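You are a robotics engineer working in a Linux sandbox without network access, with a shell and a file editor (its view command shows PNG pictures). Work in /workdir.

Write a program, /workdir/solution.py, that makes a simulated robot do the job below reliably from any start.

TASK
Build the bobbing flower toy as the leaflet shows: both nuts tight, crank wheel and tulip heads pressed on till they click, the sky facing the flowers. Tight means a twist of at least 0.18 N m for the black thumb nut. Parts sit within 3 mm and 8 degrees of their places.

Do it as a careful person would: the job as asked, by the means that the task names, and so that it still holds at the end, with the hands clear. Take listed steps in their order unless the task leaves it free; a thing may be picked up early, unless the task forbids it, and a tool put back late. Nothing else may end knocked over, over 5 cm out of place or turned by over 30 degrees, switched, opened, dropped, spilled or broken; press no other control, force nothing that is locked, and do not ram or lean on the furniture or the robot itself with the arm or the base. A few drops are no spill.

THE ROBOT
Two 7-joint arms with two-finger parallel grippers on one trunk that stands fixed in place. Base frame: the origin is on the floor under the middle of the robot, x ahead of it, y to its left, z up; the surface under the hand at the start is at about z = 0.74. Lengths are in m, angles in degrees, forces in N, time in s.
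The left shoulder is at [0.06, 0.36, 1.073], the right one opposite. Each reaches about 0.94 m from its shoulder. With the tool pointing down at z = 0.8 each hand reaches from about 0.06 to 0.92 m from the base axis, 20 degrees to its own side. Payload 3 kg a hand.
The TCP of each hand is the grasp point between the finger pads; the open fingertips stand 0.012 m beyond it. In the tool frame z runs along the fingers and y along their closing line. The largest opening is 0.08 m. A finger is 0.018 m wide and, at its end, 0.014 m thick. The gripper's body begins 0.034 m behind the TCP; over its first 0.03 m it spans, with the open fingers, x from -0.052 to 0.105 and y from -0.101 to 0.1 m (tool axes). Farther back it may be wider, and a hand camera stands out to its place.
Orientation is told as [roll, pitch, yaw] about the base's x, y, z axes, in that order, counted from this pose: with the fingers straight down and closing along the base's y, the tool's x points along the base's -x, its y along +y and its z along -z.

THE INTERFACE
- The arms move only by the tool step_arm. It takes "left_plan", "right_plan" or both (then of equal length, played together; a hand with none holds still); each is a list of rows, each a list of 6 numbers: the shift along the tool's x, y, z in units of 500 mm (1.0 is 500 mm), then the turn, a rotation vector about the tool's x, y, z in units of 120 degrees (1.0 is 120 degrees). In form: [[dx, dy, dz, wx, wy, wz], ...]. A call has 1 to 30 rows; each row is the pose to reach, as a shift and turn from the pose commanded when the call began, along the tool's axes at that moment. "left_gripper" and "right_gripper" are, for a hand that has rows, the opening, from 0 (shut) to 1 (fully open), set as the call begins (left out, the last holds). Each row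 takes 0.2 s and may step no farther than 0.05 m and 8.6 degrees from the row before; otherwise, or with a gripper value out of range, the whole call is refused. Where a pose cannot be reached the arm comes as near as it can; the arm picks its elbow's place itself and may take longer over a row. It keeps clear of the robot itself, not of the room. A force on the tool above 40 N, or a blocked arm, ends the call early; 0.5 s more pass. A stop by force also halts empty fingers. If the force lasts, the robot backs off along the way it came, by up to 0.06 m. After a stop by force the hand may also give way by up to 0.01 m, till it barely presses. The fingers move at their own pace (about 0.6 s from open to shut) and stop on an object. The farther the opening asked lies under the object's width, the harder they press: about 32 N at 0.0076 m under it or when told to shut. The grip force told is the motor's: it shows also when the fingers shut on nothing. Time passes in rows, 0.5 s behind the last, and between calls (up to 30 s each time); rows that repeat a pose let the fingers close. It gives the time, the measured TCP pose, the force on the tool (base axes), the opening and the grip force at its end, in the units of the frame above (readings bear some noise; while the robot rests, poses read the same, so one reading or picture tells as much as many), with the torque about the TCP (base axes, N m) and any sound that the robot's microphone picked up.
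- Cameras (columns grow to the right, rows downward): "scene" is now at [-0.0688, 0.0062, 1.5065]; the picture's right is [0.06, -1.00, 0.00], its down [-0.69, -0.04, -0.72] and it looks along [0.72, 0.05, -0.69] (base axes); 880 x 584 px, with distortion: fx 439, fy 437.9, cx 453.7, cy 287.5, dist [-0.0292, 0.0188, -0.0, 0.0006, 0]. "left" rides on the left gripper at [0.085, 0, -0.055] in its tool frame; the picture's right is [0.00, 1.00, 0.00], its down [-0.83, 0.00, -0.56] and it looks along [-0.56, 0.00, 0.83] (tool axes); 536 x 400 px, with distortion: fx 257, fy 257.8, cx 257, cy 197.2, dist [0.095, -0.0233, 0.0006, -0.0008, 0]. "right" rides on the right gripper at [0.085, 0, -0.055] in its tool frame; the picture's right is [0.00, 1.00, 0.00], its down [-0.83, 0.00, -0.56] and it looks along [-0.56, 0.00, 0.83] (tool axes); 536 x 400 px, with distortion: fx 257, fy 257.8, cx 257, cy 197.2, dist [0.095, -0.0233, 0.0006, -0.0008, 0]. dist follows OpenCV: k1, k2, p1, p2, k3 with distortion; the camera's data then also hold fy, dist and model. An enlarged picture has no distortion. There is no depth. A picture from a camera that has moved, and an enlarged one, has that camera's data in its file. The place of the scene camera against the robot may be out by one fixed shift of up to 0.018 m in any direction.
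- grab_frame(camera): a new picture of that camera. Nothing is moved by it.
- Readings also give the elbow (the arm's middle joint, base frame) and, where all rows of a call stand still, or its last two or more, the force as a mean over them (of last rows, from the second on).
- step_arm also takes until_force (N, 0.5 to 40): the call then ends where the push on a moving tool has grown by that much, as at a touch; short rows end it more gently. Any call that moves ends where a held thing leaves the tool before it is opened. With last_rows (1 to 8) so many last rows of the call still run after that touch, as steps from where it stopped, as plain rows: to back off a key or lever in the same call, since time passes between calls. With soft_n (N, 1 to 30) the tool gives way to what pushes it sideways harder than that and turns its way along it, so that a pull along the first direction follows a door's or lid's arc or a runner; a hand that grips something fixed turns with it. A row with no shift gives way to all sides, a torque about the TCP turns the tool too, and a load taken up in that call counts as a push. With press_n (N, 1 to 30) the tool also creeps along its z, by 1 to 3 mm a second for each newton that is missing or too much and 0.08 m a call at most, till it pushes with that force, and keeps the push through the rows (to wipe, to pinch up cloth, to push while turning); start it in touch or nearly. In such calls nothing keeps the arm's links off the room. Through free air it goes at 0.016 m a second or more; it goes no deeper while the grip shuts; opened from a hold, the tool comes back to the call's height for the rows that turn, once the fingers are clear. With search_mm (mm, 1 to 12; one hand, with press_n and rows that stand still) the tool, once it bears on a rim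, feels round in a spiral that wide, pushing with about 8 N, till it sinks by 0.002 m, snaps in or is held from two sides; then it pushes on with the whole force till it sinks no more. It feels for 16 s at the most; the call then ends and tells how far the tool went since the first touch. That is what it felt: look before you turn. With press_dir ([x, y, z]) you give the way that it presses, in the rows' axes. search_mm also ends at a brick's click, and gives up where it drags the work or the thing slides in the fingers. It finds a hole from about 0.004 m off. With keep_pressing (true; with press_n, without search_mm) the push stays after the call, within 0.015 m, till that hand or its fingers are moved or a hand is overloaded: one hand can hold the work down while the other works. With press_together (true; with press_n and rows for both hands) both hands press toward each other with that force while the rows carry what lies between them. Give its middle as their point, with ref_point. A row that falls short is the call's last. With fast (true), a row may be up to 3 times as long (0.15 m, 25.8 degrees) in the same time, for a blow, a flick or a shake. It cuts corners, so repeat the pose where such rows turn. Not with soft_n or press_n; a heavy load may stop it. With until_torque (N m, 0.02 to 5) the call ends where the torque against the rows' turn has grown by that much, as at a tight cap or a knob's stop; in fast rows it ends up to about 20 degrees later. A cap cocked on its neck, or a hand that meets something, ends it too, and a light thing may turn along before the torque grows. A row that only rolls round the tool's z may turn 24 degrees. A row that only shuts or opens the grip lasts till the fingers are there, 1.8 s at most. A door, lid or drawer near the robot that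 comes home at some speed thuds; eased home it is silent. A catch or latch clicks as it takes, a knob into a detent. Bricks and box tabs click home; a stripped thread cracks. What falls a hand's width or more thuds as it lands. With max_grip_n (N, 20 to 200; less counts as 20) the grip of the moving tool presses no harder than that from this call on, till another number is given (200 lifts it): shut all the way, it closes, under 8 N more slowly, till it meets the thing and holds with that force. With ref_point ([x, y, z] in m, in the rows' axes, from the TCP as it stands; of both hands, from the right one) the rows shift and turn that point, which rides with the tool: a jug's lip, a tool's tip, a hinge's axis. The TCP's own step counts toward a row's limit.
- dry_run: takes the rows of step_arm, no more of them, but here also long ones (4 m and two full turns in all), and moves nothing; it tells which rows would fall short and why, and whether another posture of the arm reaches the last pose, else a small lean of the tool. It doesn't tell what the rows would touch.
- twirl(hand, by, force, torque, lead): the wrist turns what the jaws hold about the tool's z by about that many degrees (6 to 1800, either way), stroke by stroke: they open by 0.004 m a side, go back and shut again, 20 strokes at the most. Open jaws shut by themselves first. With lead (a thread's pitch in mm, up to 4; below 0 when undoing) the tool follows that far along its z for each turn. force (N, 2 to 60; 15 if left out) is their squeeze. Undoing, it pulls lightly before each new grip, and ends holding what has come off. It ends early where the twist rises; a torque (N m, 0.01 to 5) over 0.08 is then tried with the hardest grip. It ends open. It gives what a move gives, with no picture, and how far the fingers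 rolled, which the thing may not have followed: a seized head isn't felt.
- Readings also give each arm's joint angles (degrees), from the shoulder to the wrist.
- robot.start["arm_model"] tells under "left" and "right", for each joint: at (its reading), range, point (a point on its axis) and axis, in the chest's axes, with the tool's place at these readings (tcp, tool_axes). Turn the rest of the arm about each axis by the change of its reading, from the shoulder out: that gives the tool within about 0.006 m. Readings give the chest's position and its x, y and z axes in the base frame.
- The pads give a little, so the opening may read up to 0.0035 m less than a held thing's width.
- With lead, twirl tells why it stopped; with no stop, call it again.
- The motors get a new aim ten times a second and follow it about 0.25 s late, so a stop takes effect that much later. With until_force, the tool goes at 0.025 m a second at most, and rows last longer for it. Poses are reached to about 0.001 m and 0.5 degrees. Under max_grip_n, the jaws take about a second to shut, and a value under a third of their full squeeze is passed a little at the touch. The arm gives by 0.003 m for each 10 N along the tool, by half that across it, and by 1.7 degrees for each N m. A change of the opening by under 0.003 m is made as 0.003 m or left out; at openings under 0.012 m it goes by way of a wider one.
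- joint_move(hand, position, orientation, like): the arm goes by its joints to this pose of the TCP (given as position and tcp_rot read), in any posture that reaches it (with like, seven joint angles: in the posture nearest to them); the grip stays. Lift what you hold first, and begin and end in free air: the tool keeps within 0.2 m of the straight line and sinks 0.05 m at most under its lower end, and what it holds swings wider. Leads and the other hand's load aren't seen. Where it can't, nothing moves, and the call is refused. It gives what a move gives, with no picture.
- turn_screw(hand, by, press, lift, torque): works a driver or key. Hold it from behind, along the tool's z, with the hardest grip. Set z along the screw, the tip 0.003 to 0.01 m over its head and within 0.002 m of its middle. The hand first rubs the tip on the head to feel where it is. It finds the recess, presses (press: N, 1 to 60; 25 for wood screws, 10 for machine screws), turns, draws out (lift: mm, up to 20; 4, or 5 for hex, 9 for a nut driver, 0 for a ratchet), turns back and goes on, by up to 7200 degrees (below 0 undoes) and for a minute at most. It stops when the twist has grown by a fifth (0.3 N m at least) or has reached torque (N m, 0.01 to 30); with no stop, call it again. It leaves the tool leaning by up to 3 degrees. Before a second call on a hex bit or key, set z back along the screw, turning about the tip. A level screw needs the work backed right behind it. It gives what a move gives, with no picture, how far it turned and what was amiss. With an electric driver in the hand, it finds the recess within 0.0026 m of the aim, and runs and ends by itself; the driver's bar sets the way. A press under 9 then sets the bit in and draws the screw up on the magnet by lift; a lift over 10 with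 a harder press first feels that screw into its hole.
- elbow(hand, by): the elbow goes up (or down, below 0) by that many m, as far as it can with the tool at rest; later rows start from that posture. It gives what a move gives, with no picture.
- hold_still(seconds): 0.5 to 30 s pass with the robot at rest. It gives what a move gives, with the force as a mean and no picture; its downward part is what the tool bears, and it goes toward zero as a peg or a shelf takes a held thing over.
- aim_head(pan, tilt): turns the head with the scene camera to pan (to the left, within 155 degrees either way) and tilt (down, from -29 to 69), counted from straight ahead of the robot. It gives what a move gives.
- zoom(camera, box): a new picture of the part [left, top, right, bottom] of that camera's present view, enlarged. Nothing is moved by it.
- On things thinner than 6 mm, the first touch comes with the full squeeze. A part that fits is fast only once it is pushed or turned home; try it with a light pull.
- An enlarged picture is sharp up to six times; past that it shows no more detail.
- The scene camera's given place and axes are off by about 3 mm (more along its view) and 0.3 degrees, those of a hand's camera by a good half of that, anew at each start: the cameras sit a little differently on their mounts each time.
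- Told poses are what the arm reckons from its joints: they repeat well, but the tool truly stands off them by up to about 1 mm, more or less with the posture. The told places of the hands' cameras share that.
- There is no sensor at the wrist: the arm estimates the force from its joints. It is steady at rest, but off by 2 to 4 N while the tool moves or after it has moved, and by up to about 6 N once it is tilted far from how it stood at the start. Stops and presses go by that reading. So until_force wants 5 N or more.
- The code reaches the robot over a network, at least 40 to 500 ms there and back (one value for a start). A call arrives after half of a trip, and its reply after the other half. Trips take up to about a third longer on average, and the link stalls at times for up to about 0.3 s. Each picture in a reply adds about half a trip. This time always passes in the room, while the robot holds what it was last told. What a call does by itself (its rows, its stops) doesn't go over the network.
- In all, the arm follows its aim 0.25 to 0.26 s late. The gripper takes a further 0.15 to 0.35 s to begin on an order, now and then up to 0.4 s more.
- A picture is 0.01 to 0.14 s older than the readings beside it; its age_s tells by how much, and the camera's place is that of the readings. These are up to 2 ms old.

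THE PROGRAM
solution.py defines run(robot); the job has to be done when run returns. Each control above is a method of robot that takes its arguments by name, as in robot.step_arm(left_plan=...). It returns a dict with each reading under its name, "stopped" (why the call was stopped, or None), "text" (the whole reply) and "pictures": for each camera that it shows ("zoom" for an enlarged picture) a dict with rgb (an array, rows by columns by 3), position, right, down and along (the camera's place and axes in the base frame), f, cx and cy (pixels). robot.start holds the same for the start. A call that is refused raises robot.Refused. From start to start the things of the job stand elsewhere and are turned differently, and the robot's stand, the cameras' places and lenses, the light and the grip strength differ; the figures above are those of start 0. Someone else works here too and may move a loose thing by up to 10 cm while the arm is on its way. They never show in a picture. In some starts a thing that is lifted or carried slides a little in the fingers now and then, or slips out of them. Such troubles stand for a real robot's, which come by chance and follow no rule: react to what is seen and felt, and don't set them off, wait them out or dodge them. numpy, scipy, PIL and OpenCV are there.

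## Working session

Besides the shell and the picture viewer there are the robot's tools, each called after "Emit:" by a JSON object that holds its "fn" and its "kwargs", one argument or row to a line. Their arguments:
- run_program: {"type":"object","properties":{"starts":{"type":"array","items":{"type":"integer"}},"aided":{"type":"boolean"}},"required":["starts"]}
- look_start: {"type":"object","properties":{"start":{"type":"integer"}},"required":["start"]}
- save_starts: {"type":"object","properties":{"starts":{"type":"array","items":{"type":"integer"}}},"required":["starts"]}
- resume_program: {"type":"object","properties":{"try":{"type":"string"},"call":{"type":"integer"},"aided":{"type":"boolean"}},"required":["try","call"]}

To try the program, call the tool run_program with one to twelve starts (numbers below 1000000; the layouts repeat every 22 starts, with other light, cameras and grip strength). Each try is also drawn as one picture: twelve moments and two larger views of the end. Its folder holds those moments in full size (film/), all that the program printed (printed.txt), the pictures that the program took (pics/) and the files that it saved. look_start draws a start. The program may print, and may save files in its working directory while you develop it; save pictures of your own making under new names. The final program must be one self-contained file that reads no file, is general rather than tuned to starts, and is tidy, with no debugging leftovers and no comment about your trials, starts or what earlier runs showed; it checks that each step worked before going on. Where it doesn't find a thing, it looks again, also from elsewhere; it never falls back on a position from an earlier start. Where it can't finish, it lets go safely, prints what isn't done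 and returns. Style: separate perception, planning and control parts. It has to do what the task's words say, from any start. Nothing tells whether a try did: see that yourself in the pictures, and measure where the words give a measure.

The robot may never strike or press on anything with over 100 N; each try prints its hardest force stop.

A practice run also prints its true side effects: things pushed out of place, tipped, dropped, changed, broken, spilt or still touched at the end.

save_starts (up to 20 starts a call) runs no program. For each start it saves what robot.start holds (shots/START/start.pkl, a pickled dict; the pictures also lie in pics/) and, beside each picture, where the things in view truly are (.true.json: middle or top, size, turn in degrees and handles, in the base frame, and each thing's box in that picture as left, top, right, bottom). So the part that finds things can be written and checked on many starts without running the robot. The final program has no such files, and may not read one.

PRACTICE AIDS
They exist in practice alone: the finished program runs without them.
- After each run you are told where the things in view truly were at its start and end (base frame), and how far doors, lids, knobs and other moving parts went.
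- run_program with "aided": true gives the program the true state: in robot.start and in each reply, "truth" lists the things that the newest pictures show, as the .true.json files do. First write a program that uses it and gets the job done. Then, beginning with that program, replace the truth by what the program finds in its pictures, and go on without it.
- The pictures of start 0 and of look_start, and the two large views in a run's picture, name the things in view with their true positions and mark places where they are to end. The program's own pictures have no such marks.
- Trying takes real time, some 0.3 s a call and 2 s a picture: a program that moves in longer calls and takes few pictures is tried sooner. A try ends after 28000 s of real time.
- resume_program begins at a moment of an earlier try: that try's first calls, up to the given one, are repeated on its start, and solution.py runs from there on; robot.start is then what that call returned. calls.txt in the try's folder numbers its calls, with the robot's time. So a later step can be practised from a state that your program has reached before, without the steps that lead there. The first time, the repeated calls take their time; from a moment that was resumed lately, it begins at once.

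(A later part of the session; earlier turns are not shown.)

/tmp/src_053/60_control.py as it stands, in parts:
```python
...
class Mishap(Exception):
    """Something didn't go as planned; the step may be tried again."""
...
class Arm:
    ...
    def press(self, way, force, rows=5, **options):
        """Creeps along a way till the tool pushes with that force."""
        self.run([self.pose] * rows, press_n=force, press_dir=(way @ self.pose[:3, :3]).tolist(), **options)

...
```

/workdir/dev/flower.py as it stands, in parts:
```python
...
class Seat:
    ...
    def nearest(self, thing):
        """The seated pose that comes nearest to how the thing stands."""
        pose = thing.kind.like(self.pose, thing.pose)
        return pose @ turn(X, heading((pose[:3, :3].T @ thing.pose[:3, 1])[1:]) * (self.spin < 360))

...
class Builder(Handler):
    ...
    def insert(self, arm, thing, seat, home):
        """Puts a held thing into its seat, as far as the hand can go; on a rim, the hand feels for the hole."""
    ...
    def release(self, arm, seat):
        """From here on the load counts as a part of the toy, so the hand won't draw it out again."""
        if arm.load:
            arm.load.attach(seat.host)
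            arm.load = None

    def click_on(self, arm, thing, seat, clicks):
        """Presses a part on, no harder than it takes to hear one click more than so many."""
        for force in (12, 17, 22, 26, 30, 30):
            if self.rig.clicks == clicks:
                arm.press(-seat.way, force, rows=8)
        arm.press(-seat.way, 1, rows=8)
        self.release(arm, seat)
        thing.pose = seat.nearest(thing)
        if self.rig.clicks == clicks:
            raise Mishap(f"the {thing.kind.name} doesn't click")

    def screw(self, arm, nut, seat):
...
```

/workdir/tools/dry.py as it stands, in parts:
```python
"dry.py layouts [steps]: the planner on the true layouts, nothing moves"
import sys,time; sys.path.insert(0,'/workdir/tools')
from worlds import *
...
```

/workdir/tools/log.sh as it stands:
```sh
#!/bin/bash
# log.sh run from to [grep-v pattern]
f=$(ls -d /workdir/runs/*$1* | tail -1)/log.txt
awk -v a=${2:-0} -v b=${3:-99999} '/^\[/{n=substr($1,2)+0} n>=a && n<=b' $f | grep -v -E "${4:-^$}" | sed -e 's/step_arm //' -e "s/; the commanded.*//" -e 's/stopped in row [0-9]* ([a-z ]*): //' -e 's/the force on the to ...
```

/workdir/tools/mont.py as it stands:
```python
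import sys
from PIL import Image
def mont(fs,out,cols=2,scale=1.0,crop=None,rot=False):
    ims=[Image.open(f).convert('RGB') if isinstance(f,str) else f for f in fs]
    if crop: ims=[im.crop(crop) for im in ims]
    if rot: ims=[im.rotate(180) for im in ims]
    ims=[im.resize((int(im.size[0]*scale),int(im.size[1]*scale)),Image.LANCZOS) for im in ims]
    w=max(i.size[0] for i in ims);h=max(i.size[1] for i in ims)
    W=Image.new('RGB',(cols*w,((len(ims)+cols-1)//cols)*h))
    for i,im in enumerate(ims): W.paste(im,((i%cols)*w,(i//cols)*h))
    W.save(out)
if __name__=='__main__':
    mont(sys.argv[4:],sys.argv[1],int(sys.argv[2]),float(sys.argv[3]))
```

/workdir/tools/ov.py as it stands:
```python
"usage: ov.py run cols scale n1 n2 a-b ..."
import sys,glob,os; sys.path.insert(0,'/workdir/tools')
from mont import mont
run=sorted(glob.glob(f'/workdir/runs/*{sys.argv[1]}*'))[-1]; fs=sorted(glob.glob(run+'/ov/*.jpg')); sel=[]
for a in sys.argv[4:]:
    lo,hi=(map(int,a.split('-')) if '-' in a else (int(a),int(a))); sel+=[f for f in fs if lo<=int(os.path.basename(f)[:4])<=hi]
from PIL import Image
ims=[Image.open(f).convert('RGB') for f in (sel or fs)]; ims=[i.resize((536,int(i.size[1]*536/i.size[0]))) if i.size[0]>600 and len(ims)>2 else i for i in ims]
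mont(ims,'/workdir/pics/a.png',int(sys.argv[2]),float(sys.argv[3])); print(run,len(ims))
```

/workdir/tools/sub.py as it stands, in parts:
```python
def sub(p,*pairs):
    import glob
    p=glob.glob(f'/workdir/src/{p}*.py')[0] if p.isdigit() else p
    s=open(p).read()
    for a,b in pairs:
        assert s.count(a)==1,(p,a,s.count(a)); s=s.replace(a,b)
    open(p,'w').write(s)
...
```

```bash
cd /workdir && ls runs/053_start328/ov | head -3; python tools/ov.py 053_start328 3 1 443-444; sed -n 95,292p src/35_world.py
```

```text
0002.jpg
0005.jpg
0007.jpg
/workdir/runs/053_start328 2
def settle(root, guess):
    """Takes a guess for a thing's pose if it can be trusted, and tells whether it can."""
    if trusted(guess):
        root.pose = guess.pose
        root.home = guess.pose if root.home is None else root.home
    return trusted(guess)


def find(world, root, views):
    """Looks for a thing that stands on the table; first as a kit is laid out, then in any way."""
    shape, known = world.group_shape(root, world.moving_parts()), world.placed(world.group(root))
    facing = (-135, -45) if root.shape.radius > 0.09 else None
    guess = search(shape, root.kind.rests[:1], views, WORK_AREA, known, FLAT, facing)
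    if not trusted(guess) or guess.support < 0.65:
        guess = better(guess, search(shape, root.kind.rests, views, WORK_AREA, known, FREE if root.kind.holds else FLAT), 0.1)
    return settle(root, guess)


def attitudes(kind, step):
    """All the ways in which a part can be turned, about so many degrees apart."""
    axes = [turn(Z, yaw) @ turn(Y, tilt) for tilt in steps(0, 180, step)
            for yaw in steps(0, 360, step / max(np.sin(np.radians(tilt)), step / 360))[1:]]
    return [T @ turn(Z, spin) for T in axes for spin in steps(0, 360 / len(kind.twins), 360 if kind.is_round else step)[1:]
            ] or axes


def search_fallen(world, thing, views, area):
    """The best guess of a part that may lie anyhow, also on or against other things, found by its brightest paint."""
    shape, known, (centre, half) = thing.shape, world.placed([thing]), area
    amounts = np.bincount(shape.paint, shape.areas, PLAIN + 1)
    paint = (amounts * [1e-3 if paint in (WOOD, WHITE) else paint != PLAIN for paint in range(PLAIN + 1)]).argmax()
    heart = np.average(shape.centre, axis=0, weights=shape.areas * (shape.paint == paint))
    points = grid(*[steps(c - h, c + h, 0.005) for c, h in zip(centre, half)], steps(TABLE + 0.004, TABLE + 0.16, 0.005))
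    if world.leaflet.known:
        points = points[apply(inverse(world.leaflet.pose @ turn(X, -30)), points)[:, 1] < -0.012]
    blur = float(np.clip(shape.radius / 9, 0.002, 0.008))
    turns, best = attitudes(thing.kind, 9 if thing.kind in STEMS else 18), None
    level = [turn(Z, yaw) @ shift(-at(T)) @ T for T, period in thing.kind.rests for yaw in range(0, period, 10)]
    for spot in itertools.islice(patches(views, paint, points, known, 1.3 * shape.radius), 3):
        guesses = []
        for view in sorted(views, key=lambda view: -paint_map(view, paint, known, 4)[
                tuple(np.clip(view.project(spot)[0], 0, view.size - 1).astype(int)[::-1])])[:2]:
            offsets = grid(*[steps(-4 * blur, 4 * blur, blur)] * 2) @ view.axes[:2]
            for choice, keep in ((level, 2), (turns, 4)):
                poses = [shift(spot) @ T @ shift(-heart) for T in choice]
                guesses += [Guess(shape, T, shift(spot), FREE) for _, T in scan(view, shape, poses, offsets, blur, known, keep)]
        best = better(best, best_fit(guesses, views, known, 2.5 * blur, possible), 0)
        if convincing(best):
            break
    return best


def search_anyhow(world, root, views, area, likely):
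    """The best guess of a thing in views from several sides: at likely poses, lying anyhow or resting on the table."""
    shape, known = world.group_shape(root, world.moving_parts()), world.placed(world.group(root))
    spread = FREE if root.kind.holds else FLAT

    def best_near(poses, spread):
        return best_fit([Guess(shape, T, shift(apply(T, shape.middle)), spread) for T in poses], views, known, 0.005, possible)

    guess = best_near(likely, spread)
    if not convincing(guess) and root.kind.holds and len(views) > 1:
        guess = better(guess, search_fallen(world, root, views, area), 0)
    for k, view in enumerate(views[:2]):
        if not convincing(guess):
            guess = better(guess, search(shape, root.kind.rests, [view, *views[:k], *views[k + 1:]], area, known, spread), 0)
    if trusted(guess) and root.kind.holds:
        guess = better(guess, best_near([guess.pose @ T for T in root.kind.lookalikes], FREE), 0)
        guess = better(guess, best_near([root.kind.levelled(guess.pose)], FLAT), -0.03)
    return guess


def settle_fallen(world, root, guess):
    """The same for a thing that may have come to lie on the toy."""
    if settle(root, guess):
        root.pose, root.lost = shift(0, 0, max(-root.bottom, 0)) @ root.pose, False
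        if root.kind.holds and root.bottom > 0.01 and room_around(BASE.shape, world.base.pose, root.middle[None, :2]) < 0.003:
            root.attach(world.base)
            root.stray = True
    return trusted(guess)


def in_sight(world, thing, view):
    return len(Outline(view, thing.shape, thing.pose, world.placed([thing]) + view.hands).points) >= 25


def track(world, root, views, without=(), spread=FLAT, far=None):
    """Corrects the pose of a thing that stands by itself from near views; False if it isn't about there."""
    without = [*without, *world.moving_parts()]
    if not root.kind.holds:
        root.pose = shift(*at(root.pose)[:2], TABLE) @ turn(Z, heading(root.pose[:3, 0]))
    shape, known = world.group_shape(root, without), world.placed(world.group(root, without))
    frame = shift(apply(root.pose, shape.middle))
    guess = Guess(shape, root.pose, frame, spread)
    fit([guess], views, known, 0.004)
    if not convincing(guess):
        far = far or 0.02 + 0.35 * root.shape.radius
        span = min(np.degrees(far / shape.radius), 90)
        other = search(shape, [(shift(-frame[0, 3], -frame[1, 3], 0) @ root.pose, 0)], views, (at(frame), (far, far)),
                       known, spread, (-span, span))
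        guess = better(guess, other, 0.08 if convincing(other) else 0.2)
    return settle(root, guess)


def refit(world, thing, views, spread, frame=None, reach=0.003):
    """A guess of one thing's pose, made from where it is believed to be."""
    guess = Guess(thing.shape, thing.pose, shift(thing.middle) if frame is None else frame, spread)
    fit([guess], views, world.placed([thing]), reach)
    return guess


def track_stem(world, stem, views):
    """Corrects how high a stem stands on its cam and how it leans in its bush."""
    shape, known = world.group_shape(stem), world.placed(world.group(stem))
    bush = stem.parent.pose @ shift(np.round(stem.local[0, 3] / 0.052) * 0.052, 0, 0.105)
    lowest_pose = stem.kind.like(bush @ at_mm(0, 0, -35), stem.pose)
    guesses = [Guess(shape, shift(0, 0, rise) @ lowest_pose, bush, (1.5, 1.5, 2, 1.5, 1.5, 0)) for rise in (0.003, 0.009)]
    best = best_fit(guesses, views, known, 0.007)
    if trusted(best):
        stem.pose = best.pose
    return trusted(best)


def track_leaf(world, leaf, views):
    """Corrects how a leaf pair is turned on its stem."""
    guesses = [Guess(leaf.shape, leaf.pose @ T, leaf.pose, (1.5, 1.5, 2, 1, 1, 15)) for T in spins(Z, 30)[:6]]
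    best = best_fit(guesses, views, world.placed([leaf]), 0.004)
    if trusted(best):
        leaf.local = leaf.local @ turn(Z, heading((inverse(leaf.pose) @ best.pose)[:3, 0]))
    return trusted(best)


def fit_with_host(world, thing, guess, host, centre, views, reach):
    """Fits a guess of a part together with its host, so that the cameras' errors cancel. Gives the host's guess."""
    apart, play = (world.moving_parts(), (2, 2, 0.7, 0.2, 0.2, 0.7)) if host is world.base else ([], (2, 2, 2, 1, 1, 0))
    other = Guess(world.group_shape(host, [thing, *apart]), host.pose, shift(centre), play)
    fit([guess, other], views, world.placed([thing, *world.group(host, apart)]), reach)
    return other


def track_at_seat(world, thing, tool, host, centre, views):
    """Measures a held thing and the host that it is to go onto together."""
    if not track_held(world, thing, tool, views):
        return False
    if host is world.base:
        track(world, host, views, spread=TOY_PLAY, far=0.015)
    else:
        track_stem(world, host, views)
    part = Guess(thing.shape, thing.pose, tool, HELD)
    place = fit_with_host(world, thing, part, host, centre, views, 0.0015)
    if trusted(place):
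        thing.pose, host.pose = part.pose, place.pose
    return trusted(place)


def track_seated(world, thing, poses, views):
    """Finds a thing on its host, at or near one of these poses."""
    def guess_at(T):
        return Guess(thing.shape, T, shift(apply(T, thing.shape.middle)), SEATED)

    guess = guess_at(best_fit([guess_at(T) for T in poses], views, world.placed(world.group(thing)), 0.004).pose)
    host = fit_with_host(world, thing, guess, thing.parent, thing.middle, views, 0.003)
    if trusted(guess):
        thing.local = inverse(host.pose) @ guess.pose
    return trusted(guess)


def track_held(world, thing, tool, views, good_enough=trusted):
    """Corrects how a thing lies in the fingers, between which it may have slid or swung, and sets the views by it."""
    thing.local = thing.settled
    guess = unmoved = refit(world, thing, views, HELD, tool)
    if guess.support < 0.8:
        guess = better(guess, refit(world, thing, views, SLIPPED, tool, 0.005), 0.1)
    if guess.support < 0.7 and thing.kind is LEAF:
        rolled = [Guess(thing.shape, thing.pose @ T, thing.pose, (1.5, 1.5, 2, 2, 2, 15)) for T in spins(Z, 20)[:9]]
        guess = better(guess, best_fit(rolled, views, world.placed([thing]), 0.004), 0.1)
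    if guess.support < 0.7:
        known, step = world.placed([thing]), min(np.degrees(0.004 / thing.shape.radius), 5)
        poses = [tool @ turn(Y, angle) @ thing.local for angle in steps(-45, 45, step)]
        slides = (0.04 + 0.15 * thing.shape.radius) * steps(-1, 1, 0.04)
        offsets = grid(slides, [0], slides) @ tool[:3, :3].T
        poses = [T for view in views for _, T in scan(view, thing.shape, poses, offsets, 0.002, known, 3)] + poses[::4]
        others = [Guess(thing.shape, T, tool, SLIPPED) for T in poses]
        guess = better(guess, best_fit(others, views, known, 0.003, lambda other, _: possible(other, [(HAND, tool)], 0.01)), 0.15)
    if good_enough(guess):
        thing.pose = guess.pose
        thing.settled = thing.settled if guess is unmoved else thing.local
        for view in views:
            view.origin, view.slack = view.origin + guess.camera_shifts[view.name], min(view.slack, 0.001)
    return good_enough(guess)


def mount_error(view, fingers):
    """How far a hand's camera sits from its told place, judged by its own fingers."""
    view.hands, view.slack = [], 0.004
    guesses = [Guess(shape, T, T, np.zeros(6)) for shape, T in fingers]
    fit(guesses, [view], reach=0.006)
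    return guesses[0].camera_shifts[view.name] if all(trusted(guess) for guess in guesses) else None
```

View /workdir/pics/a.png

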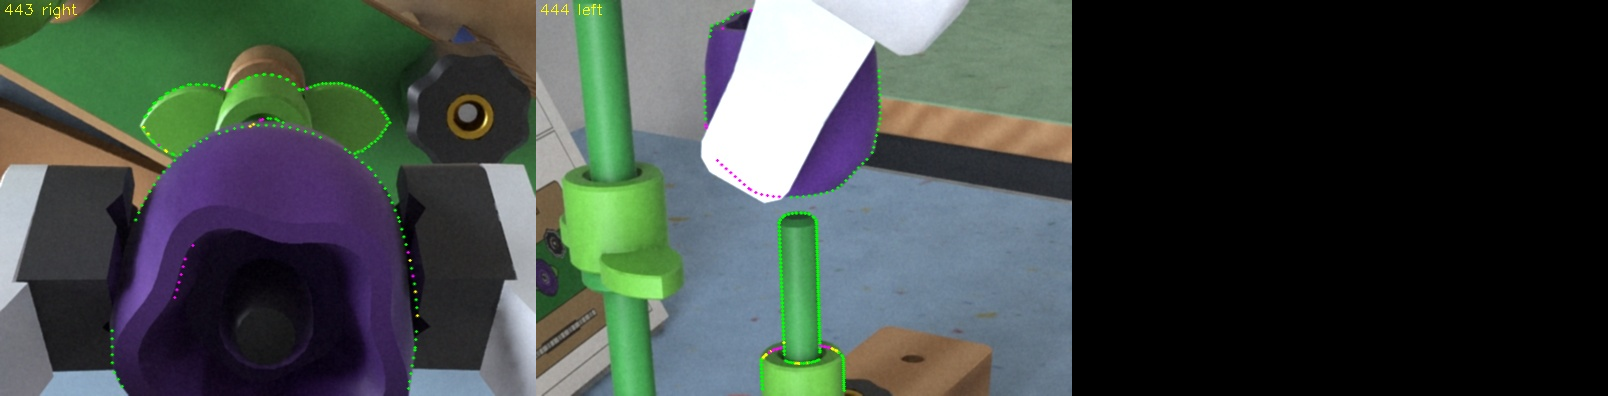

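```bash
cd /workdir && W=260 bash tools/log.sh 053_start329 549 556 | head -40; python tools/ov.py 053_start329 3 1 550-553 574-576
```

```text
[549] left 8 {} [736.5 298. 829. ] yaw -162 lean 45>18 F [ 1.1 -2.7 -0.7] o 35.8 
[550] fit [550] grp s0.81 n129 d[ 0.8 0.5 -0. -0.1 -0. 0.3] {}
[550] fit [550] fence s0.94 n120 d[-0.3 0.2 0.2 -0.1 0.4 -0.3] {}
[551] left 1 {} [743.8 302.9 821.6] yaw -162 lean 45>18 F [ 1.3 -2.5 -0.9] o 35.8 
[552] left 7 {until_force: 8} [774. 310.9 790.3] yaw -162 lean 44>18 F [ 0.7 -1.4 -1. ] o 35.8 
[553] fit [553] grp s0.77 n100 d[ 0.1 -0.5 0.1 -0. -0.2 -0.4] {}
[553] fit [553] grp s0.78 n102 d[ 5. 4.4 0.1 0. -0.2 -7.6] {}
[553] fit [553] grp s0.74 n100 d[ 0.1 -5.6 0.1 0. -0.2 3.3] {}
[553] fit [553] grp s0.72 n100 d[ 0.2 -13.4 -1.5 0.1 -0.1 -7.6] {left: [-0.0, 0.0, 0.4]}
[553] fit [553] grp s0.79 n99 d[ 0.3 9.3 0.1 0. -0.2 -0.4] {}
[553] fit [553] fence s0.72 n101 d[-0.5 -0.1 0.1 -0.8 1.1 0.4] {}
[554] left 4 {until_force: 8} [774.6 311.6 792.4] yaw -162 lean 44>17 F [ 1.3 -1.5 -1. ] o 35.8 
[555] left 1 {left_gripper: 0.0} [774.5 311.6 792.4] yaw -162 lean 44>17 F [ 1.3 -1.3 -1. ] o 12.0 
[556] left 6 {} [774.6 311.6 827.1] yaw -162 lean 44>17 F [ 1.8 -1.5 -0.6] o 0.0 STOP the held thing left the tool
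[556] !! take the fence slipped out of the fingers
[556] !! install the fence slipped out of the fingers
[556] PRINT Trouble: the fence slipped out of the fingers.
[556] recover
[556] withdraw left
/workdir/runs/053_start329 3
```

View /workdir/pics/a.png

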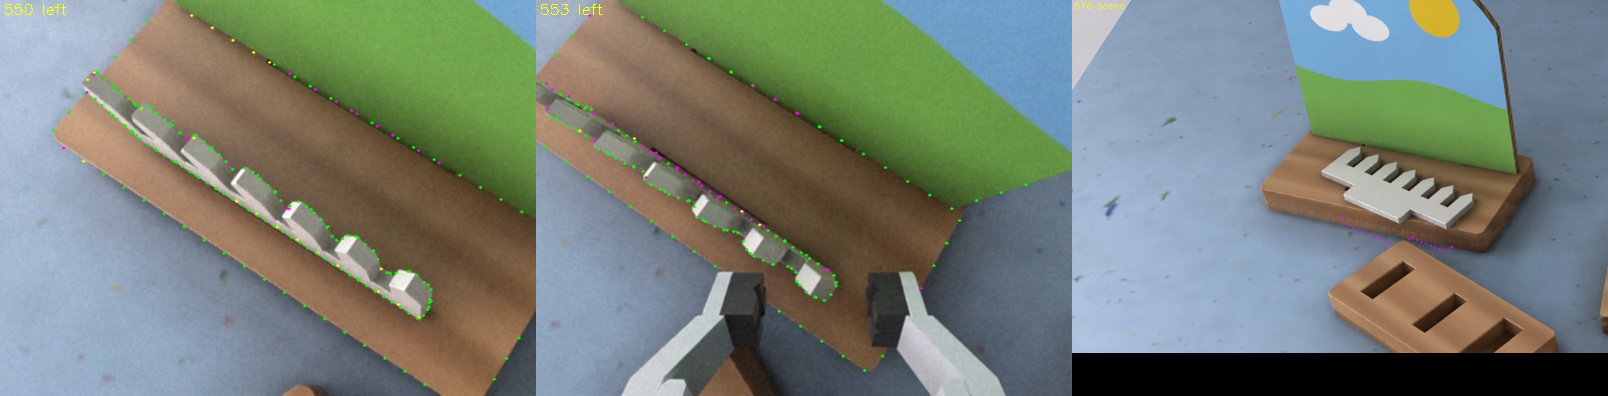

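```bash
cd /workdir && python - <<'E'
import sys; sys.path.insert(0,'/workdir/tools')
from sub import *
sub('70',("""        arm.press(-seat.way, 1, rows=8)
        self.release(arm, seat)
        thing.pose = seat.nearest(thing)
        if self.rig.clicks == clicks:
            raise Mishap(f"the {thing.kind.name} doesn't click")
""","""        arm.press(-seat.way, 1, rows=8)
        if self.rig.clicks == clicks:
            raise Mishap(f"the {thing.kind.name} doesn't click")
"""))
E
cat src/60_control.py | sed -n 60,173p; W=250 bash tools/log.sh 053_start343 200 240 | grep -v "fit \[" | head -70
```

```text
        return self.side, inverse(self.load.local), self.load_width

    @property
    def fingers(self):
        return [(FINGER, self.pose @ T @ shift(0, self.opening / 2, 0)) for T in spins(Z, 180)]

    @property
    def links(self):
        """All of the arm that can hide something from a camera."""
        ends = SHOULDERS[self.side], self.elbow, arm_rods(self.side, self.pose)[1][0]
        return [(HAND, self.pose), *self.fingers, *[(LIMB, shift(a) @ turn_onto(Z, b - a)) for a, b in zip(ends, ends[1:])]]

    def run(self, poses, opening=None, **options):
        """Runs through the poses. False if a touch that was asked for ended that early."""
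        poses, detours = list(poses), 0
        if opening is not None:
            options[self.side + "_gripper"] = float(np.clip(opening / WIDE_OPEN, 0, 1))
        while poses:
            back = inverse(self.pose)
            if norm(at(back @ poses[0])) > 0.049 or norm(turn_vector(back @ poses[0])) > 8.5:
                poses, detours = glide(self.side, self.pose, poses[0], 0.03) + poses[1:], detours + 1
            if detours > 3:
                raise Hindrance(f"the {self.side} hand doesn't get on")
            rows = [np.append(at(back @ T) / 0.5, turn_vector(back @ T) / 120) for T in poses[:30]]
            count = max(1, next((k for k, row in enumerate(rows) if max(norm(row[:3]), norm(row[3:])) > 1), len(rows)))
            reply = self.rig.call("step_arm", **{self.side + "_plan": np.array(rows[:count]).tolist()}, **options)
            stopped = reply["stopped"] or ""
            poses = poses[count:]
            options.pop(self.side + "_gripper", None)
            if self.load and ("left the tool" in stopped or self.opening < 0.002):
                name = self.load.kind.name
                self.load.forget()
                self.load = None
                raise Mishap(f"the {name} slipped out of the fingers")
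            if "passed its limit" in stopped or (stopped and not {"until_force", "search_mm"} & set(options)):
                raise Mishap(f"the {self.side} arm was stopped: {stopped}")
            if stopped:
                return False
        return True

    def line(self, goal, step=0.012, settle=True, **options):
        """Goes straight to a pose near by."""
        poses = glide(self.side, self.pose, goal, step, 5.0)
        return self.run(poses + poses[-1:] * (self.STILL_ROWS * settle), **options)

    def unwind(self, goal, joints):
        """Goes through free air to a pose, in the posture nearest to these joint angles; False if there is no way."""
        angles = Rotation.from_matrix((goal @ DOWN)[:3, :3]).as_euler("xyz", degrees=True)
        try:
            self.rig.call("joint_move", hand=self.side, position=at(goal).tolist(), orientation=angles.tolist(), like=joints)
        except Mishap:
            return False
        return True

    def raise_elbow(self):
        self.rig.call("elbow", hand=self.side, by=0.15)

    def press(self, way, force, rows=5, **options):
        """Creeps along a way till the tool pushes with that force."""
        self.run([self.pose] * rows, press_n=force, press_dir=(way @ self.pose[:3, :3]).tolist(), **options)

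    def twirl(self, by, force, torque):
        """Turns a nut stroke by stroke, and tells whether the twist has reached that torque."""
        stopped = self.rig.call("twirl", hand=self.side, by=by, force=force, torque=torque, lead=PITCH)["stopped"]
        if stopped and "twist" not in stopped:
            raise Mishap(f"the {self.side} arm was stopped: {stopped}")
        return bool(stopped)

    def set_opening(self, opening, **options):
        self.run([self.pose], opening, **options)

    def grip(self, width, **options):
        """Shuts the fingers, and tells whether they have met something of about that width."""
        self.set_opening(0, **options)
        return width * 0.8 - 0.003 < self.opening < width * 1.1 + 0.002


class Rig:
    """The robot: its arms and its cameras."""

    def __init__(self, robot):
        self.robot, self.readings, self.clicks = robot, robot.start, 0
        self.arms = {side: Arm(self, side) for side in HANDS}
        self.sensors = {name: Sensor(robot.start["pictures"][name]) for name in ("scene", *HANDS)}

    def call(self, tool, **arguments):
        try:
            reply = getattr(self.robot, tool)(**arguments)
        except self.robot.Refused as refusal:
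            raise Mishap(f"{tool} was refused: {refusal}") from None
        if "left_position" in reply:
            self.readings = reply
        self.clicks += any(sound in str(reply.get("heard")) for sound in ("snap", "click"))
        return reply

    def camera(self, name):
        camera, error = copy.copy(self.sensors[name].told), self.sensors[name].error
        if name in self.arms:
            T = self.arms[name].pose
            camera.origin, camera.axes = apply(T, EYE + error), EYE_AXES @ T[:3, :3].T
        else:
            camera.origin = camera.origin + error
        return camera

    def look(self, name, points, slack=0.0003):
        """An enlarged picture of these points."""
        camera = self.camera(name)
        picture = self.call("zoom", camera=name, box=camera.box_around(points))["pictures"]["zoom"]
        hands = [link for arm in self.arms.values() for link in arm.links]
        view = View(picture, name, camera, slack, hands, self.sensors[name].palette)
        if view.palette is None:
            pixels = view.project(grid(steps(0.53, 0.95, 0.015), steps(-0.55, 0.55, 0.015), [TABLE]))[0]
            view.palette = self.sensors[name].palette = Palette(view.colours(pixels[view.shows(pixels)][None])[0])
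        return view
[200] left 6 {} [662.3 291.8 810.4] yaw -107 lean 0>-17 F [-0.7 1. -1.9] o 47.3 
[200] carry
[201] left 22 {} [ 559.8 -109.5 817.7] yaw -90 lean 0>0 F [ 0.1 -0.5 0.4] o 47.3 (J, [28, 44, 18, 94, -18, 44, -37]) 
[202] plan crank wheel
[202] -> plan 
 pick held
 place left [709.5 -76.6 817.6] yaw -89 lean 0>4 open 70 back [-0. -0. 55.] cost 1.2 in-part [10. 0. 18.] 0.2s
[202] carry
[203] left 12 {} [ 691.9 -121.3 817.6] yaw -90 lean 0>15 F [ 0.8 -1.5 0.6] o 47.3 
[205] left 6 {until_force: 8} [709.6 -99.3 817.5] yaw -90 lean 0>14 F [-1.9 -1. -1. ] o 47.3 
[205] eyes_on left
[206] right 24 {right_gripper: 1.0} [ 550. -240.8 879.8] yaw 45 lean 18>46 F [ 0.5 -1.9 1.3] o 80.0 (J, [20, 9, -4, 144, 41, 14, -67]) 
[206] -> eyes_on [left, right] 3.7s
[206] measure left crank wheel
[209] left 4 {until_force: 8} [708.9 -96.3 819.1] yaw -89 lean 1>-44 F [ 0.6 -0.5 0.9] o 47.3 
[209] steady right
[209] grips_on base right
[209] -> grips_on NONE 1.1s
[209] !! steady the toy cant be steadied
[209] !! install the toy cant be steadied
[209] PRINT Trouble: the toy cant be steadied.
[209] recover
[210] left 9 {until_force: 15} [ 709.8 -119.7 818.8] yaw -89 lean 1>-50 F [-0.4 -0.7 -1.7] o 47.3 
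[211] elbow left 0 {by: 0.15} [ 709.7 -119.7 818.7] yaw -89 lean 1>-50 F [-0.6 -0.6 -1.7] o 47.3 (J, [32, 77, 15, 31, -15, 72, -50]) 
[211] TEXT left hand out of reach, approached as far as the arm can: row 1
[211] survey
[212] right 24 {right_gripper: 1.0} [ 399.3 -550.1 1000.2] yaw 25 lean 0>-20 F [ 1. -0.8 -0.7] o 80.0 (J, [-8, -24, -22, 153, -11, 50, -46]) 
[213] install crank wheel
[213] misfit crank wheel out 42.1 beside 1.8 askew 0.3
[213] plan crank wheel
[213] -> plan 
 pick held
 place left [710.3 -77.5 817.7] yaw -89 lean 0>-41 open 70 back [-0. 0. 55.] cost 1.5 in-part [10. 0. 18.] 0.2s
[213] carry
[214] left 9 {} [ 692.2 -122.3 817.9] yaw -89 lean 1>-50 F [-1.7 -0.2 -0.1] o 47.3 
[216] left 6 {until_force: 8} [ 710.6 -100.1 817.9] yaw -89 lean 1>-10 F [ 0.2 -1.2 0.4] o 47.3 
[216] eyes_on left
[217] right 24 {right_gripper: 1.0} [ 551.3 -242.7 879. ] yaw 45 lean 18>45 F [0.7 0.7 0.9] o 80.0 (J, [21, 10, -5, 144, 40, 14, -67]) 
[217] -> eyes_on [left, right] 3.4s
[217] measure left crank wheel
[220] left 4 {until_force: 8} [708.9 -96.5 818.6] yaw -90 lean 1>-51 F [-0.8 -0.9 -0.2] o 47.3 
[220] steady right
[220] grips_on base right
[220] -> grips_on NONE 0.3s
[220] !! steady the toy cant be steadied
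[220] !! install the toy cant be steadied
[220] PRINT Trouble: the toy cant be steadied.
[220] recover
[221] left 9 {until_force: 15} [ 709.4 -120.2 818.4] yaw -90 lean 1>-45 F [0.4 0.6 0.3] o 47.3 
[222] elbow left 0 {by: 0.15} [ 709.4 -120.2 818.5] yaw -90 lean 1>-45 F [0.4 0.7 0.4] o 47.3 (J, [32, 78, 15, 31, -15, 72, -50]) 
[222] TEXT left hand out of reach, approached as far as the arm can: row 1
[222] survey
[223] right 24 {right_gripper: 1.0} [ 400.3 -549.5 998.9] yaw 25 lean 0>70 F [-0.8 0. 0.1] o 80.0 (J, [-6, -24, -23, 153, -12, 50, -45]) 
[225] left 20 {} [632.7 331.5 946.8] yaw -36 lean 0>54 F [-0.4 -1.3 0. ] o 47.3 (J, [-1, 13, 4, 121, -2, 46, -32]) 
[226] left 8 {} [619.2 420.2 969.1] yaw -25 lean 0>-115 F [ 0.5 -1.1 -0.7] o 47.3 
[226] install crank wheel
[226] misfit crank wheel out -503.9 beside 169.7 askew 64.1
[226] plan crank wheel
[226] -> plan 
 pick held
 place left [710.6 -77.6 817.7] yaw -89 lean 0>-41 open 70 back [-0. 0. 55.] cost 1.7 in-part [10. 0. 18.] 0.4s
[226] carry
[227] left 20 {} [610.3 -64.5 868.5] yaw -82 lean 1>-37 F [-0.7 -0.1 -0.1] o 47.3 (J, [23, 40, 17, 92, -15, 49, -36]) 
[228] left 9 {} [ 690.7 -121.4 816.7] yaw -89 lean 0>-44 F [ 0.7 -0.8 0.8] o 47.3 
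[230] left 6 {until_force: 8} [ 711.7 -100.8 818.6] yaw -89 lean 1>-18 F [-1.3 -0.2 -1.5] o 47.3 
[230] eyes_on left
[231] right 24 {right_gripper: 1.0} [ 711.3 -287.4 923.6] yaw 90 lean 6>90 F [-0.1 -0.5 0.5] o 80.0 (J, [12, 28, -8, 103, 12, 50, -93]) 
[231] -> eyes_on [left, right] 4.8s
[231] measure left crank wheel
[234] left 5 {until_force: 8} [709.2 -97.1 818.2] yaw -89 lean 1>-44 F [-0.1 -0.3 -0.4] o 47.3 
```

```bash
cd /workdir && W=220 bash tools/log.sh 053_start326 56 82 | grep -v "fit \[" | head -60; W=220 bash tools/log.sh 053_start330 712 725 | tail -32
```

```text
[56] left 1 {left_gripper: 0.0} [663.8 326.6 816.5] yaw 23 lean 16>23 F [-1.9 -0.8 -0.1] o 11.6 
[57] left 6 {} [663.2 326.2 850.8] yaw 23 lean 16>23 F [-0.1 0.2 -2. ] o 11.6 
[57] carry
[58] left 23 {} [721.3 -60.4 870.5] yaw -10 lean 15>-10 F [0.3 0.7 0.6] o 11.6 (J, [53, 53, -26, 78, 21, 40, 14]) 
[61] left 6 {until_force: 8} [720.7 -60.8 847.1] yaw -10 lean 16>-10 F [-0.2 1.2 0.6] o 11.6 STOP touch
[61] !! carry the left hand met something on its way
[61] !! install the left hand met something on its way
[61] PRINT Trouble: the left hand met something on its way.
[61] recover
[62] left 9 {until_force: 15} [721. -60.4 868.8] yaw -10 lean 16>-9 F [ 0.5 0.8 -0.5] o 11.6 
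[63] elbow left 0 {by: 0.15} [721.1 -60.3 868.7] yaw -10 lean 16>-10 F [-0.4 1.2 0.1] o 11.6 (J, [51, 52, -23, 78, 17, 39, 16]) 
[63] TEXT left hand out of reach, approached as far as the arm can: row 1
[63] survey
[64] install wall
[64] misfit wall out 53.7 beside 2.7 askew 0.5
[64] plan wall
[64] -> plan 
 pick held
 place left [723.5 -61.1 815. ] yaw -10 lean 16>-10 open 34 back [-15. 3. 53.] cost 0.0 in-part [ -1. -17. 69.] 0.6s
[64] carry
[65] left 13 {} [722.9 -60.8 872.4] yaw -10 lean 16>-10 F [-2.3 1. -1.6] o 11.6 
[68] left 6 {until_force: 8} [726.1 -62.1 845.9] yaw -10 lean 21>-10 F [-0.9 -0.1 1.1] o 11.6 STOP touch
[68] !! carry the left hand met something on its way
[68] !! install the left hand met something on its way
[68] PRINT Trouble: the left hand met something on its way.
[68] recover
[69] left 9 {until_force: 15} [726.2 -62.4 867.5] yaw -11 lean 21>-11 F [ 0.5 0.4 -2.4] o 11.6 
[70] elbow left 0 {by: 0.15} [726.2 -62.6 867.6] yaw -11 lean 21>-11 F [ 0. -0.2 -2.9] o 11.6 (J, [45, 50, -15, 82, 5, 31, 23]) 
[70] TEXT left hand out of reach, approached as far as the arm can: row 1
[70] survey
[72] left 21 {} [622.6 391.6 938.7] yaw -24 lean 1>-4 F [-0.4 1.6 -1.7] o 11.6 (J, [13, 13, -17, 124, 6, 43, -31]) 
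[73] left 6 {} [620.1 420.2 970.3] yaw -25 lean 0>155 F [-1.2 0.9 -1.4] o 11.6 
[73] install wall
[73] misfit wall out 151.0 beside 496.7 askew 26.0
[73] plan wall
[73] -> plan 
 pick held
 place left [726.3 -61.7 815.9] yaw -10 lean 21>-9 open 34 back [-20. 3. 51.] cost 0.0 in-part [ -0. -15. 70.] 0.5s
[73] carry
[74] left 23 {} [703.4 -62.5 872.4] yaw -10 lean 21>-10 F [-1.1 0.6 -1.3] o 11.6 (J, [47, 46, -16, 88, 3, 28, 26]) 
[75] left 4 {} [726.5 -61.3 873. ] yaw -10 lean 21>-10 F [-2. 0.6 -0.9] o 11.6 
[78] left 6 {until_force: 8} [726.4 -62.8 845.7] yaw -10 lean 21>-9 F [-0.6 0.2 1.2] o 11.6 STOP touch
[78] !! carry the left hand met something on its way
[78] !! install the left hand met something on its way
[78] PRINT Trouble: the left hand met something on its way.
[78] recover
[79] left 9 {until_force: 15} [726.8 -61.7 867.7] yaw -11 lean 21>-9 F [-0.7 1.7 -0.2] o 11.6 
[80] elbow left 0 {by: 0.15} [726.8 -61.6 867.7] yaw -10 lean 21>-9 F [-0.6 1.6 -0.2] o 11.6 (J, [45, 50, -15, 82, 3, 30, 24]) 
[80] TEXT left hand out of reach, approached as far as the arm can: row 1
[80] survey
[81] lay_down left
[82] left 15 {} [ 545.6 -140. 861.2] yaw -0 lean 20>2 F [-1.9 1.1 -0.7] o 11.6 (J, [70, 39, -25, 103, -2, 28, 53]) 
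[718] fit [717] fence s0.18 n97 d[-2.5 -0.6 0.5 -1.5 -0.9 1.7] {}
[718] fit [717] fence s0.54 n104 d[ 1.3 0.1 -0.9 -0.9 6.9 1.2] {}
[718] fit [717] fence s0.54 n104 d[ 1.1 0.1 -0.8 -0.6 -5.7 1.4] {}
[718] fit [717] fence s0.09 n120 d[-0.6 -0.8 -0.8 -0.4 -5. 1.2] {}
[718] fit [717] fence s0.08 n132 d[-0.5 -0.3 -1.3 -0.5 -7. 0.6] {}
[718] fit [717] fence s0.08 n131 d[-2.2 0.3 0.8 -0.3 -7.5 -0.3] {}
[718] fit [717] grp s0.89 n106 d[-0.4 1.7 0.5 -0. 0.3 0.4] {}
[718] fit [717] fence s0.57 n108 d[-0. -0. 0. -0. 0.1 0.1] | grp s0.90 n104 d[-0.1 0.1 -0.1 0.1 0.1 -0. ] {}
[719] left 4 {until_force: 8} [675.8 -86.9 807.2] yaw -145 lean 44>36 F [-0.9 2.1 -0.1] o 12.0 
[719] insert left fence
[720] left 17 {until_force: 7} [675.4 -86.4 788.3] yaw -145 lean 44>35 F [0.9 2.8 1.8] o 12.0 
[720] withdraw left base
[721] left 1 {left_gripper: 0.329} [675.7 -85.9 786.9] yaw -145 lean 44>35 F [-0.9 0.7 2.5] o 25.8 
[722] left 10 {} [ 643.5 -107.3 826.3] yaw -145 lean 44>35 F [ 1.1 2.7 -1.5] o 25.8 
[722] check fence
[724] fit [723, 724] grp s0.65 n183 d[ 0.3 -1.7 0.4 0.1 0.1 0.1] {left: [0.1, -1.4, -0.9], right: [-0.1, 1.8, -1.0]}
[724] fit [723, 724] grp s0.61 n199 d[ 0.2 -1.5 0.4 0.1 0.1 -1.5] {left: [0.1, -1.2, -0.9], right: [-0.1, 1.5, -1.0]}
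[724] fit [723, 724] grp s0.10 n4 d[ 0.1 1.3 -0. -0.3 0. -0. ] {right: [-1.3, 0.1, 0.0]}
[724] fit [723, 724] grp s0.15 n4 d[ 0.1 1.3 -0. -0.3 0. -0. ] {right: [-1.3, 0.1, 0.0]}
[724] fit [723, 724] grp s0.88 n42 d[ 0.1 0.7 2. -2.7 -0.9 -0. ] {right: [-0.7, 0.1, -1.1]}
[724] fit [723, 724] grp s0.71 n41 d[ 0.1 0.4 -1.1 -2.5 1.3 -0. ] {right: [-0.4, 0.1, 0.6]}
[724] fit [723, 724] grp s0.93 n28 d[ 0.1 1. -0.1 -2. 0.2 0. ] {right: [-1.0, 0.1, 0.0]}
[724] fit [723, 724] grp s0.96 n27 d[ 0.1 1. -0.1 -2. 0.2 0. ] {right: [-1.0, 0.1, 0.0]}
[724] fit [723, 724] fence s0.45 n140 d[ 0.2 0.7 1.9 -1.2 -0.2 -0.4] {left: [0.6, -0.2, 0.3], right: [-0.7, -0.2, -0.8]}
[724] fit [723, 724] fence s0.47 n133 d[ 0.1 0.5 -3.1 -1.3 -0.2 -0.4] {left: [0.6, -0.3, 0.7], right: [-0.7, -0.0, 0.0]}
[724] fit [723, 724] fence s0.50 n145 d[-0.1 -0. -2. 1.8 0.4 0.1] | grp s0.64 n195 d[ 0.2 0.3 0.4 -0. 0.1 -0.1] {left: [0.4, -1.2, -0.7], right: [-0.5, 1.0, -0.5]}
[724] !! check the fence isnt in its place
[724] !! install the fence isnt in its place
[724] PRINT Trouble: the fence isnt in its place.
[724] recover
[724] survey
[725] left 24 {left_gripper: 1.0} [ 480.8 330.8 1000.7] yaw -65 lean 14>34 F [-0.4 1.4 0.8] o 79.4 (J, [6, -21, 0, 155, -16, 36, -47]) 
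```

```bash
cd /workdir && W=220 bash tools/log.sh 053_start326 58 61 | head -30; python tools/ov.py 053_start326 3 1 59-60 66-67; W=220 bash tools/log.sh 053_start326 82 125 | grep -v "fit \[" | grep -E "plan|pick|place|Trouble|insert|slide" 
```

```text
[58] left 23 {} [721.3 -60.4 870.5] yaw -10 lean 15>-10 F [0.3 0.7 0.6] o 11.6 (J, [53, 53, -26, 78, 21, 40, 14]) 
[59] fit [59] wall s0.49 n98 d[ 0.3 0.2 0.6 0.4 1. -0.2] {}
[59] fit [59] wall s0.50 n100 d[ 1.3 0.1 2.2 0.5 -1.2 -0.1] {}
[59] fit [59] wall s0.49 n73 d[-0.5 0.2 1.6 1.4 10.5 0.7] {}
[59] fit [59] wall s0.43 n74 d[ 1. 0.1 2.2 0.6 10. 0.4] {}
[59] fit [59] wall s0.43 n70 d[ 0.3 0. -0.4 -0.8 5.2 -0.5] {}
[59] fit [59] wall s0.35 n93 d[ 1.9 0.2 2. -1.2 11.6 -0. ] {}
[59] fit [59] wall s0.48 n92 d[ 2. 0.2 2.2 0.7 15.6 -0.4] {}
[59] fit [59] wall s0.49 n97 d[ 1.8 0.1 2.9 0.6 6.6 -0. ] {}
[59] fit [59] wall s0.53 n97 d[ 0.8 0.2 0.5 0.4 -7.3 -0.1] {}
[59] fit [59] wall s0.43 n94 d[-0.5 0. 0.8 -0.7 -8.1 0.5] {}
[59] fit [59] wall s0.47 n87 d[ -3.8 0.4 0.9 0.9 -18.5 -0.7] {}
[60] fit [59, 60] wall s0.56 n136 d[ 0.2 -0.1 0.2 0.4 0.6 0.9] {scene: [0.5, 0.6, 0.4]}
[60] fit [59, 60] wall s0.65 n134 d[2.1 0.2 0.6 0.7 8.6 0.1] {scene: [2.9, 0.9, 3.0]}
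[60] fit [59, 60] wall s0.55 n100 d[ 0.1 0.4 1.9 0.5 9.6 -1.6] {scene: [0.6, 0.7, 0.6]}
[60] fit [59, 60] wall s0.55 n106 d[-0.6 0.5 4.5 0.5 16.6 -1.5] {scene: [0.2, 1.3, 0.1]}
[60] fit [59, 60] wall s0.50 n91 d[ 0.5 0.3 -0.7 0. 8.2 -0.7] {scene: [1.3, 0.3, 1.4]}
[60] fit [59, 60] wall s0.53 n121 d[ 4.1 -0.4 -1.2 -1.4 3.3 -0.8] {scene: [-0.5, 2.2, -0.7]}
[60] fit [59, 60] wall s0.59 n142 d[ 1.5 -0.1 1. -1.1 0.7 -1.2] {scene: [1.3, 1.9, 1.1]}
[60] fit [59, 60] wall s0.63 n116 d[ 3.6 -0.7 1.3 -1.8 -0.4 0. ] {scene: [0.1, 1.8, -0.2]}
[60] fit [59, 60] wall s0.32 n122 d[ 1.9 0.2 2.3 -0.9 16.3 -0.6] {scene: [0.5, -0.2, 0.6]}
[60] fit [59, 60] wall s0.56 n140 d[ 2.2 -0. 0.9 0.2 24.4 0.8] {scene: [1.4, 0.5, 1.5]}
[60] fit [59, 60] wall s0.65 n140 d[ 3.2 0. 0.9 0.3 10.8 0.5] {scene: [3.4, 0.7, 3.7]}
[60] fit [59, 60] wall s0.61 n147 d[ 0.4 0.3 -0.3 1.1 3.8 -0.2] {scene: [1.8, 1.0, 1.9]}
[60] fit [59, 60] wall s0.60 n151 d[-0.1 0.2 -0.5 1. -7.5 -0.2] {scene: [2.1, 1.1, 2.1]}
[60] fit [59, 60] wall s0.56 n132 d[ -5.4 0.7 3.4 0.5 -19.7 -1.9] {scene: [-0.0, 0.8, -0.1]}
[61] left 6 {until_force: 8} [720.7 -60.8 847.1] yaw -10 lean 16>-10 F [-0.2 1.2 0.6] o 11.6 STOP touch
[61] !! carry the left hand met something on its way
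[61] !! install the left hand met something on its way
[61] PRINT Trouble: the left hand met something on its way.
/workdir/runs/053_start326 4
[101] plan wall
[101] -> plan 
 pick right [ 548.5 -139.4 799.8] yaw -180 lean 0>48 open 34 back [-0. -0. 55.] cost 0.0 in-part [ 0. -18. 60.]
 place right [723.5 -61.5 806. ] yaw 170 lean 0>-143 open 34 back [ 0. 0. 55.] cost 0.0 in-part [ 0. -18. 60.] 1.4s
[117] insert right wall
[123] plan camshaft
[123] -> plan 
 pick left [653.9 94.7 772.8] yaw -98 lean 0>-97 open 32 back [ 0. 0. 55.] cost 0.0 in-part [-26. 0. 0.]
 place left [762.9 75. 800.2] yaw -100 lean 0>76 open 32 back [-0. -0. 55.] cost 0.0 in-part [-26. 0. 0.] 1.9s
```

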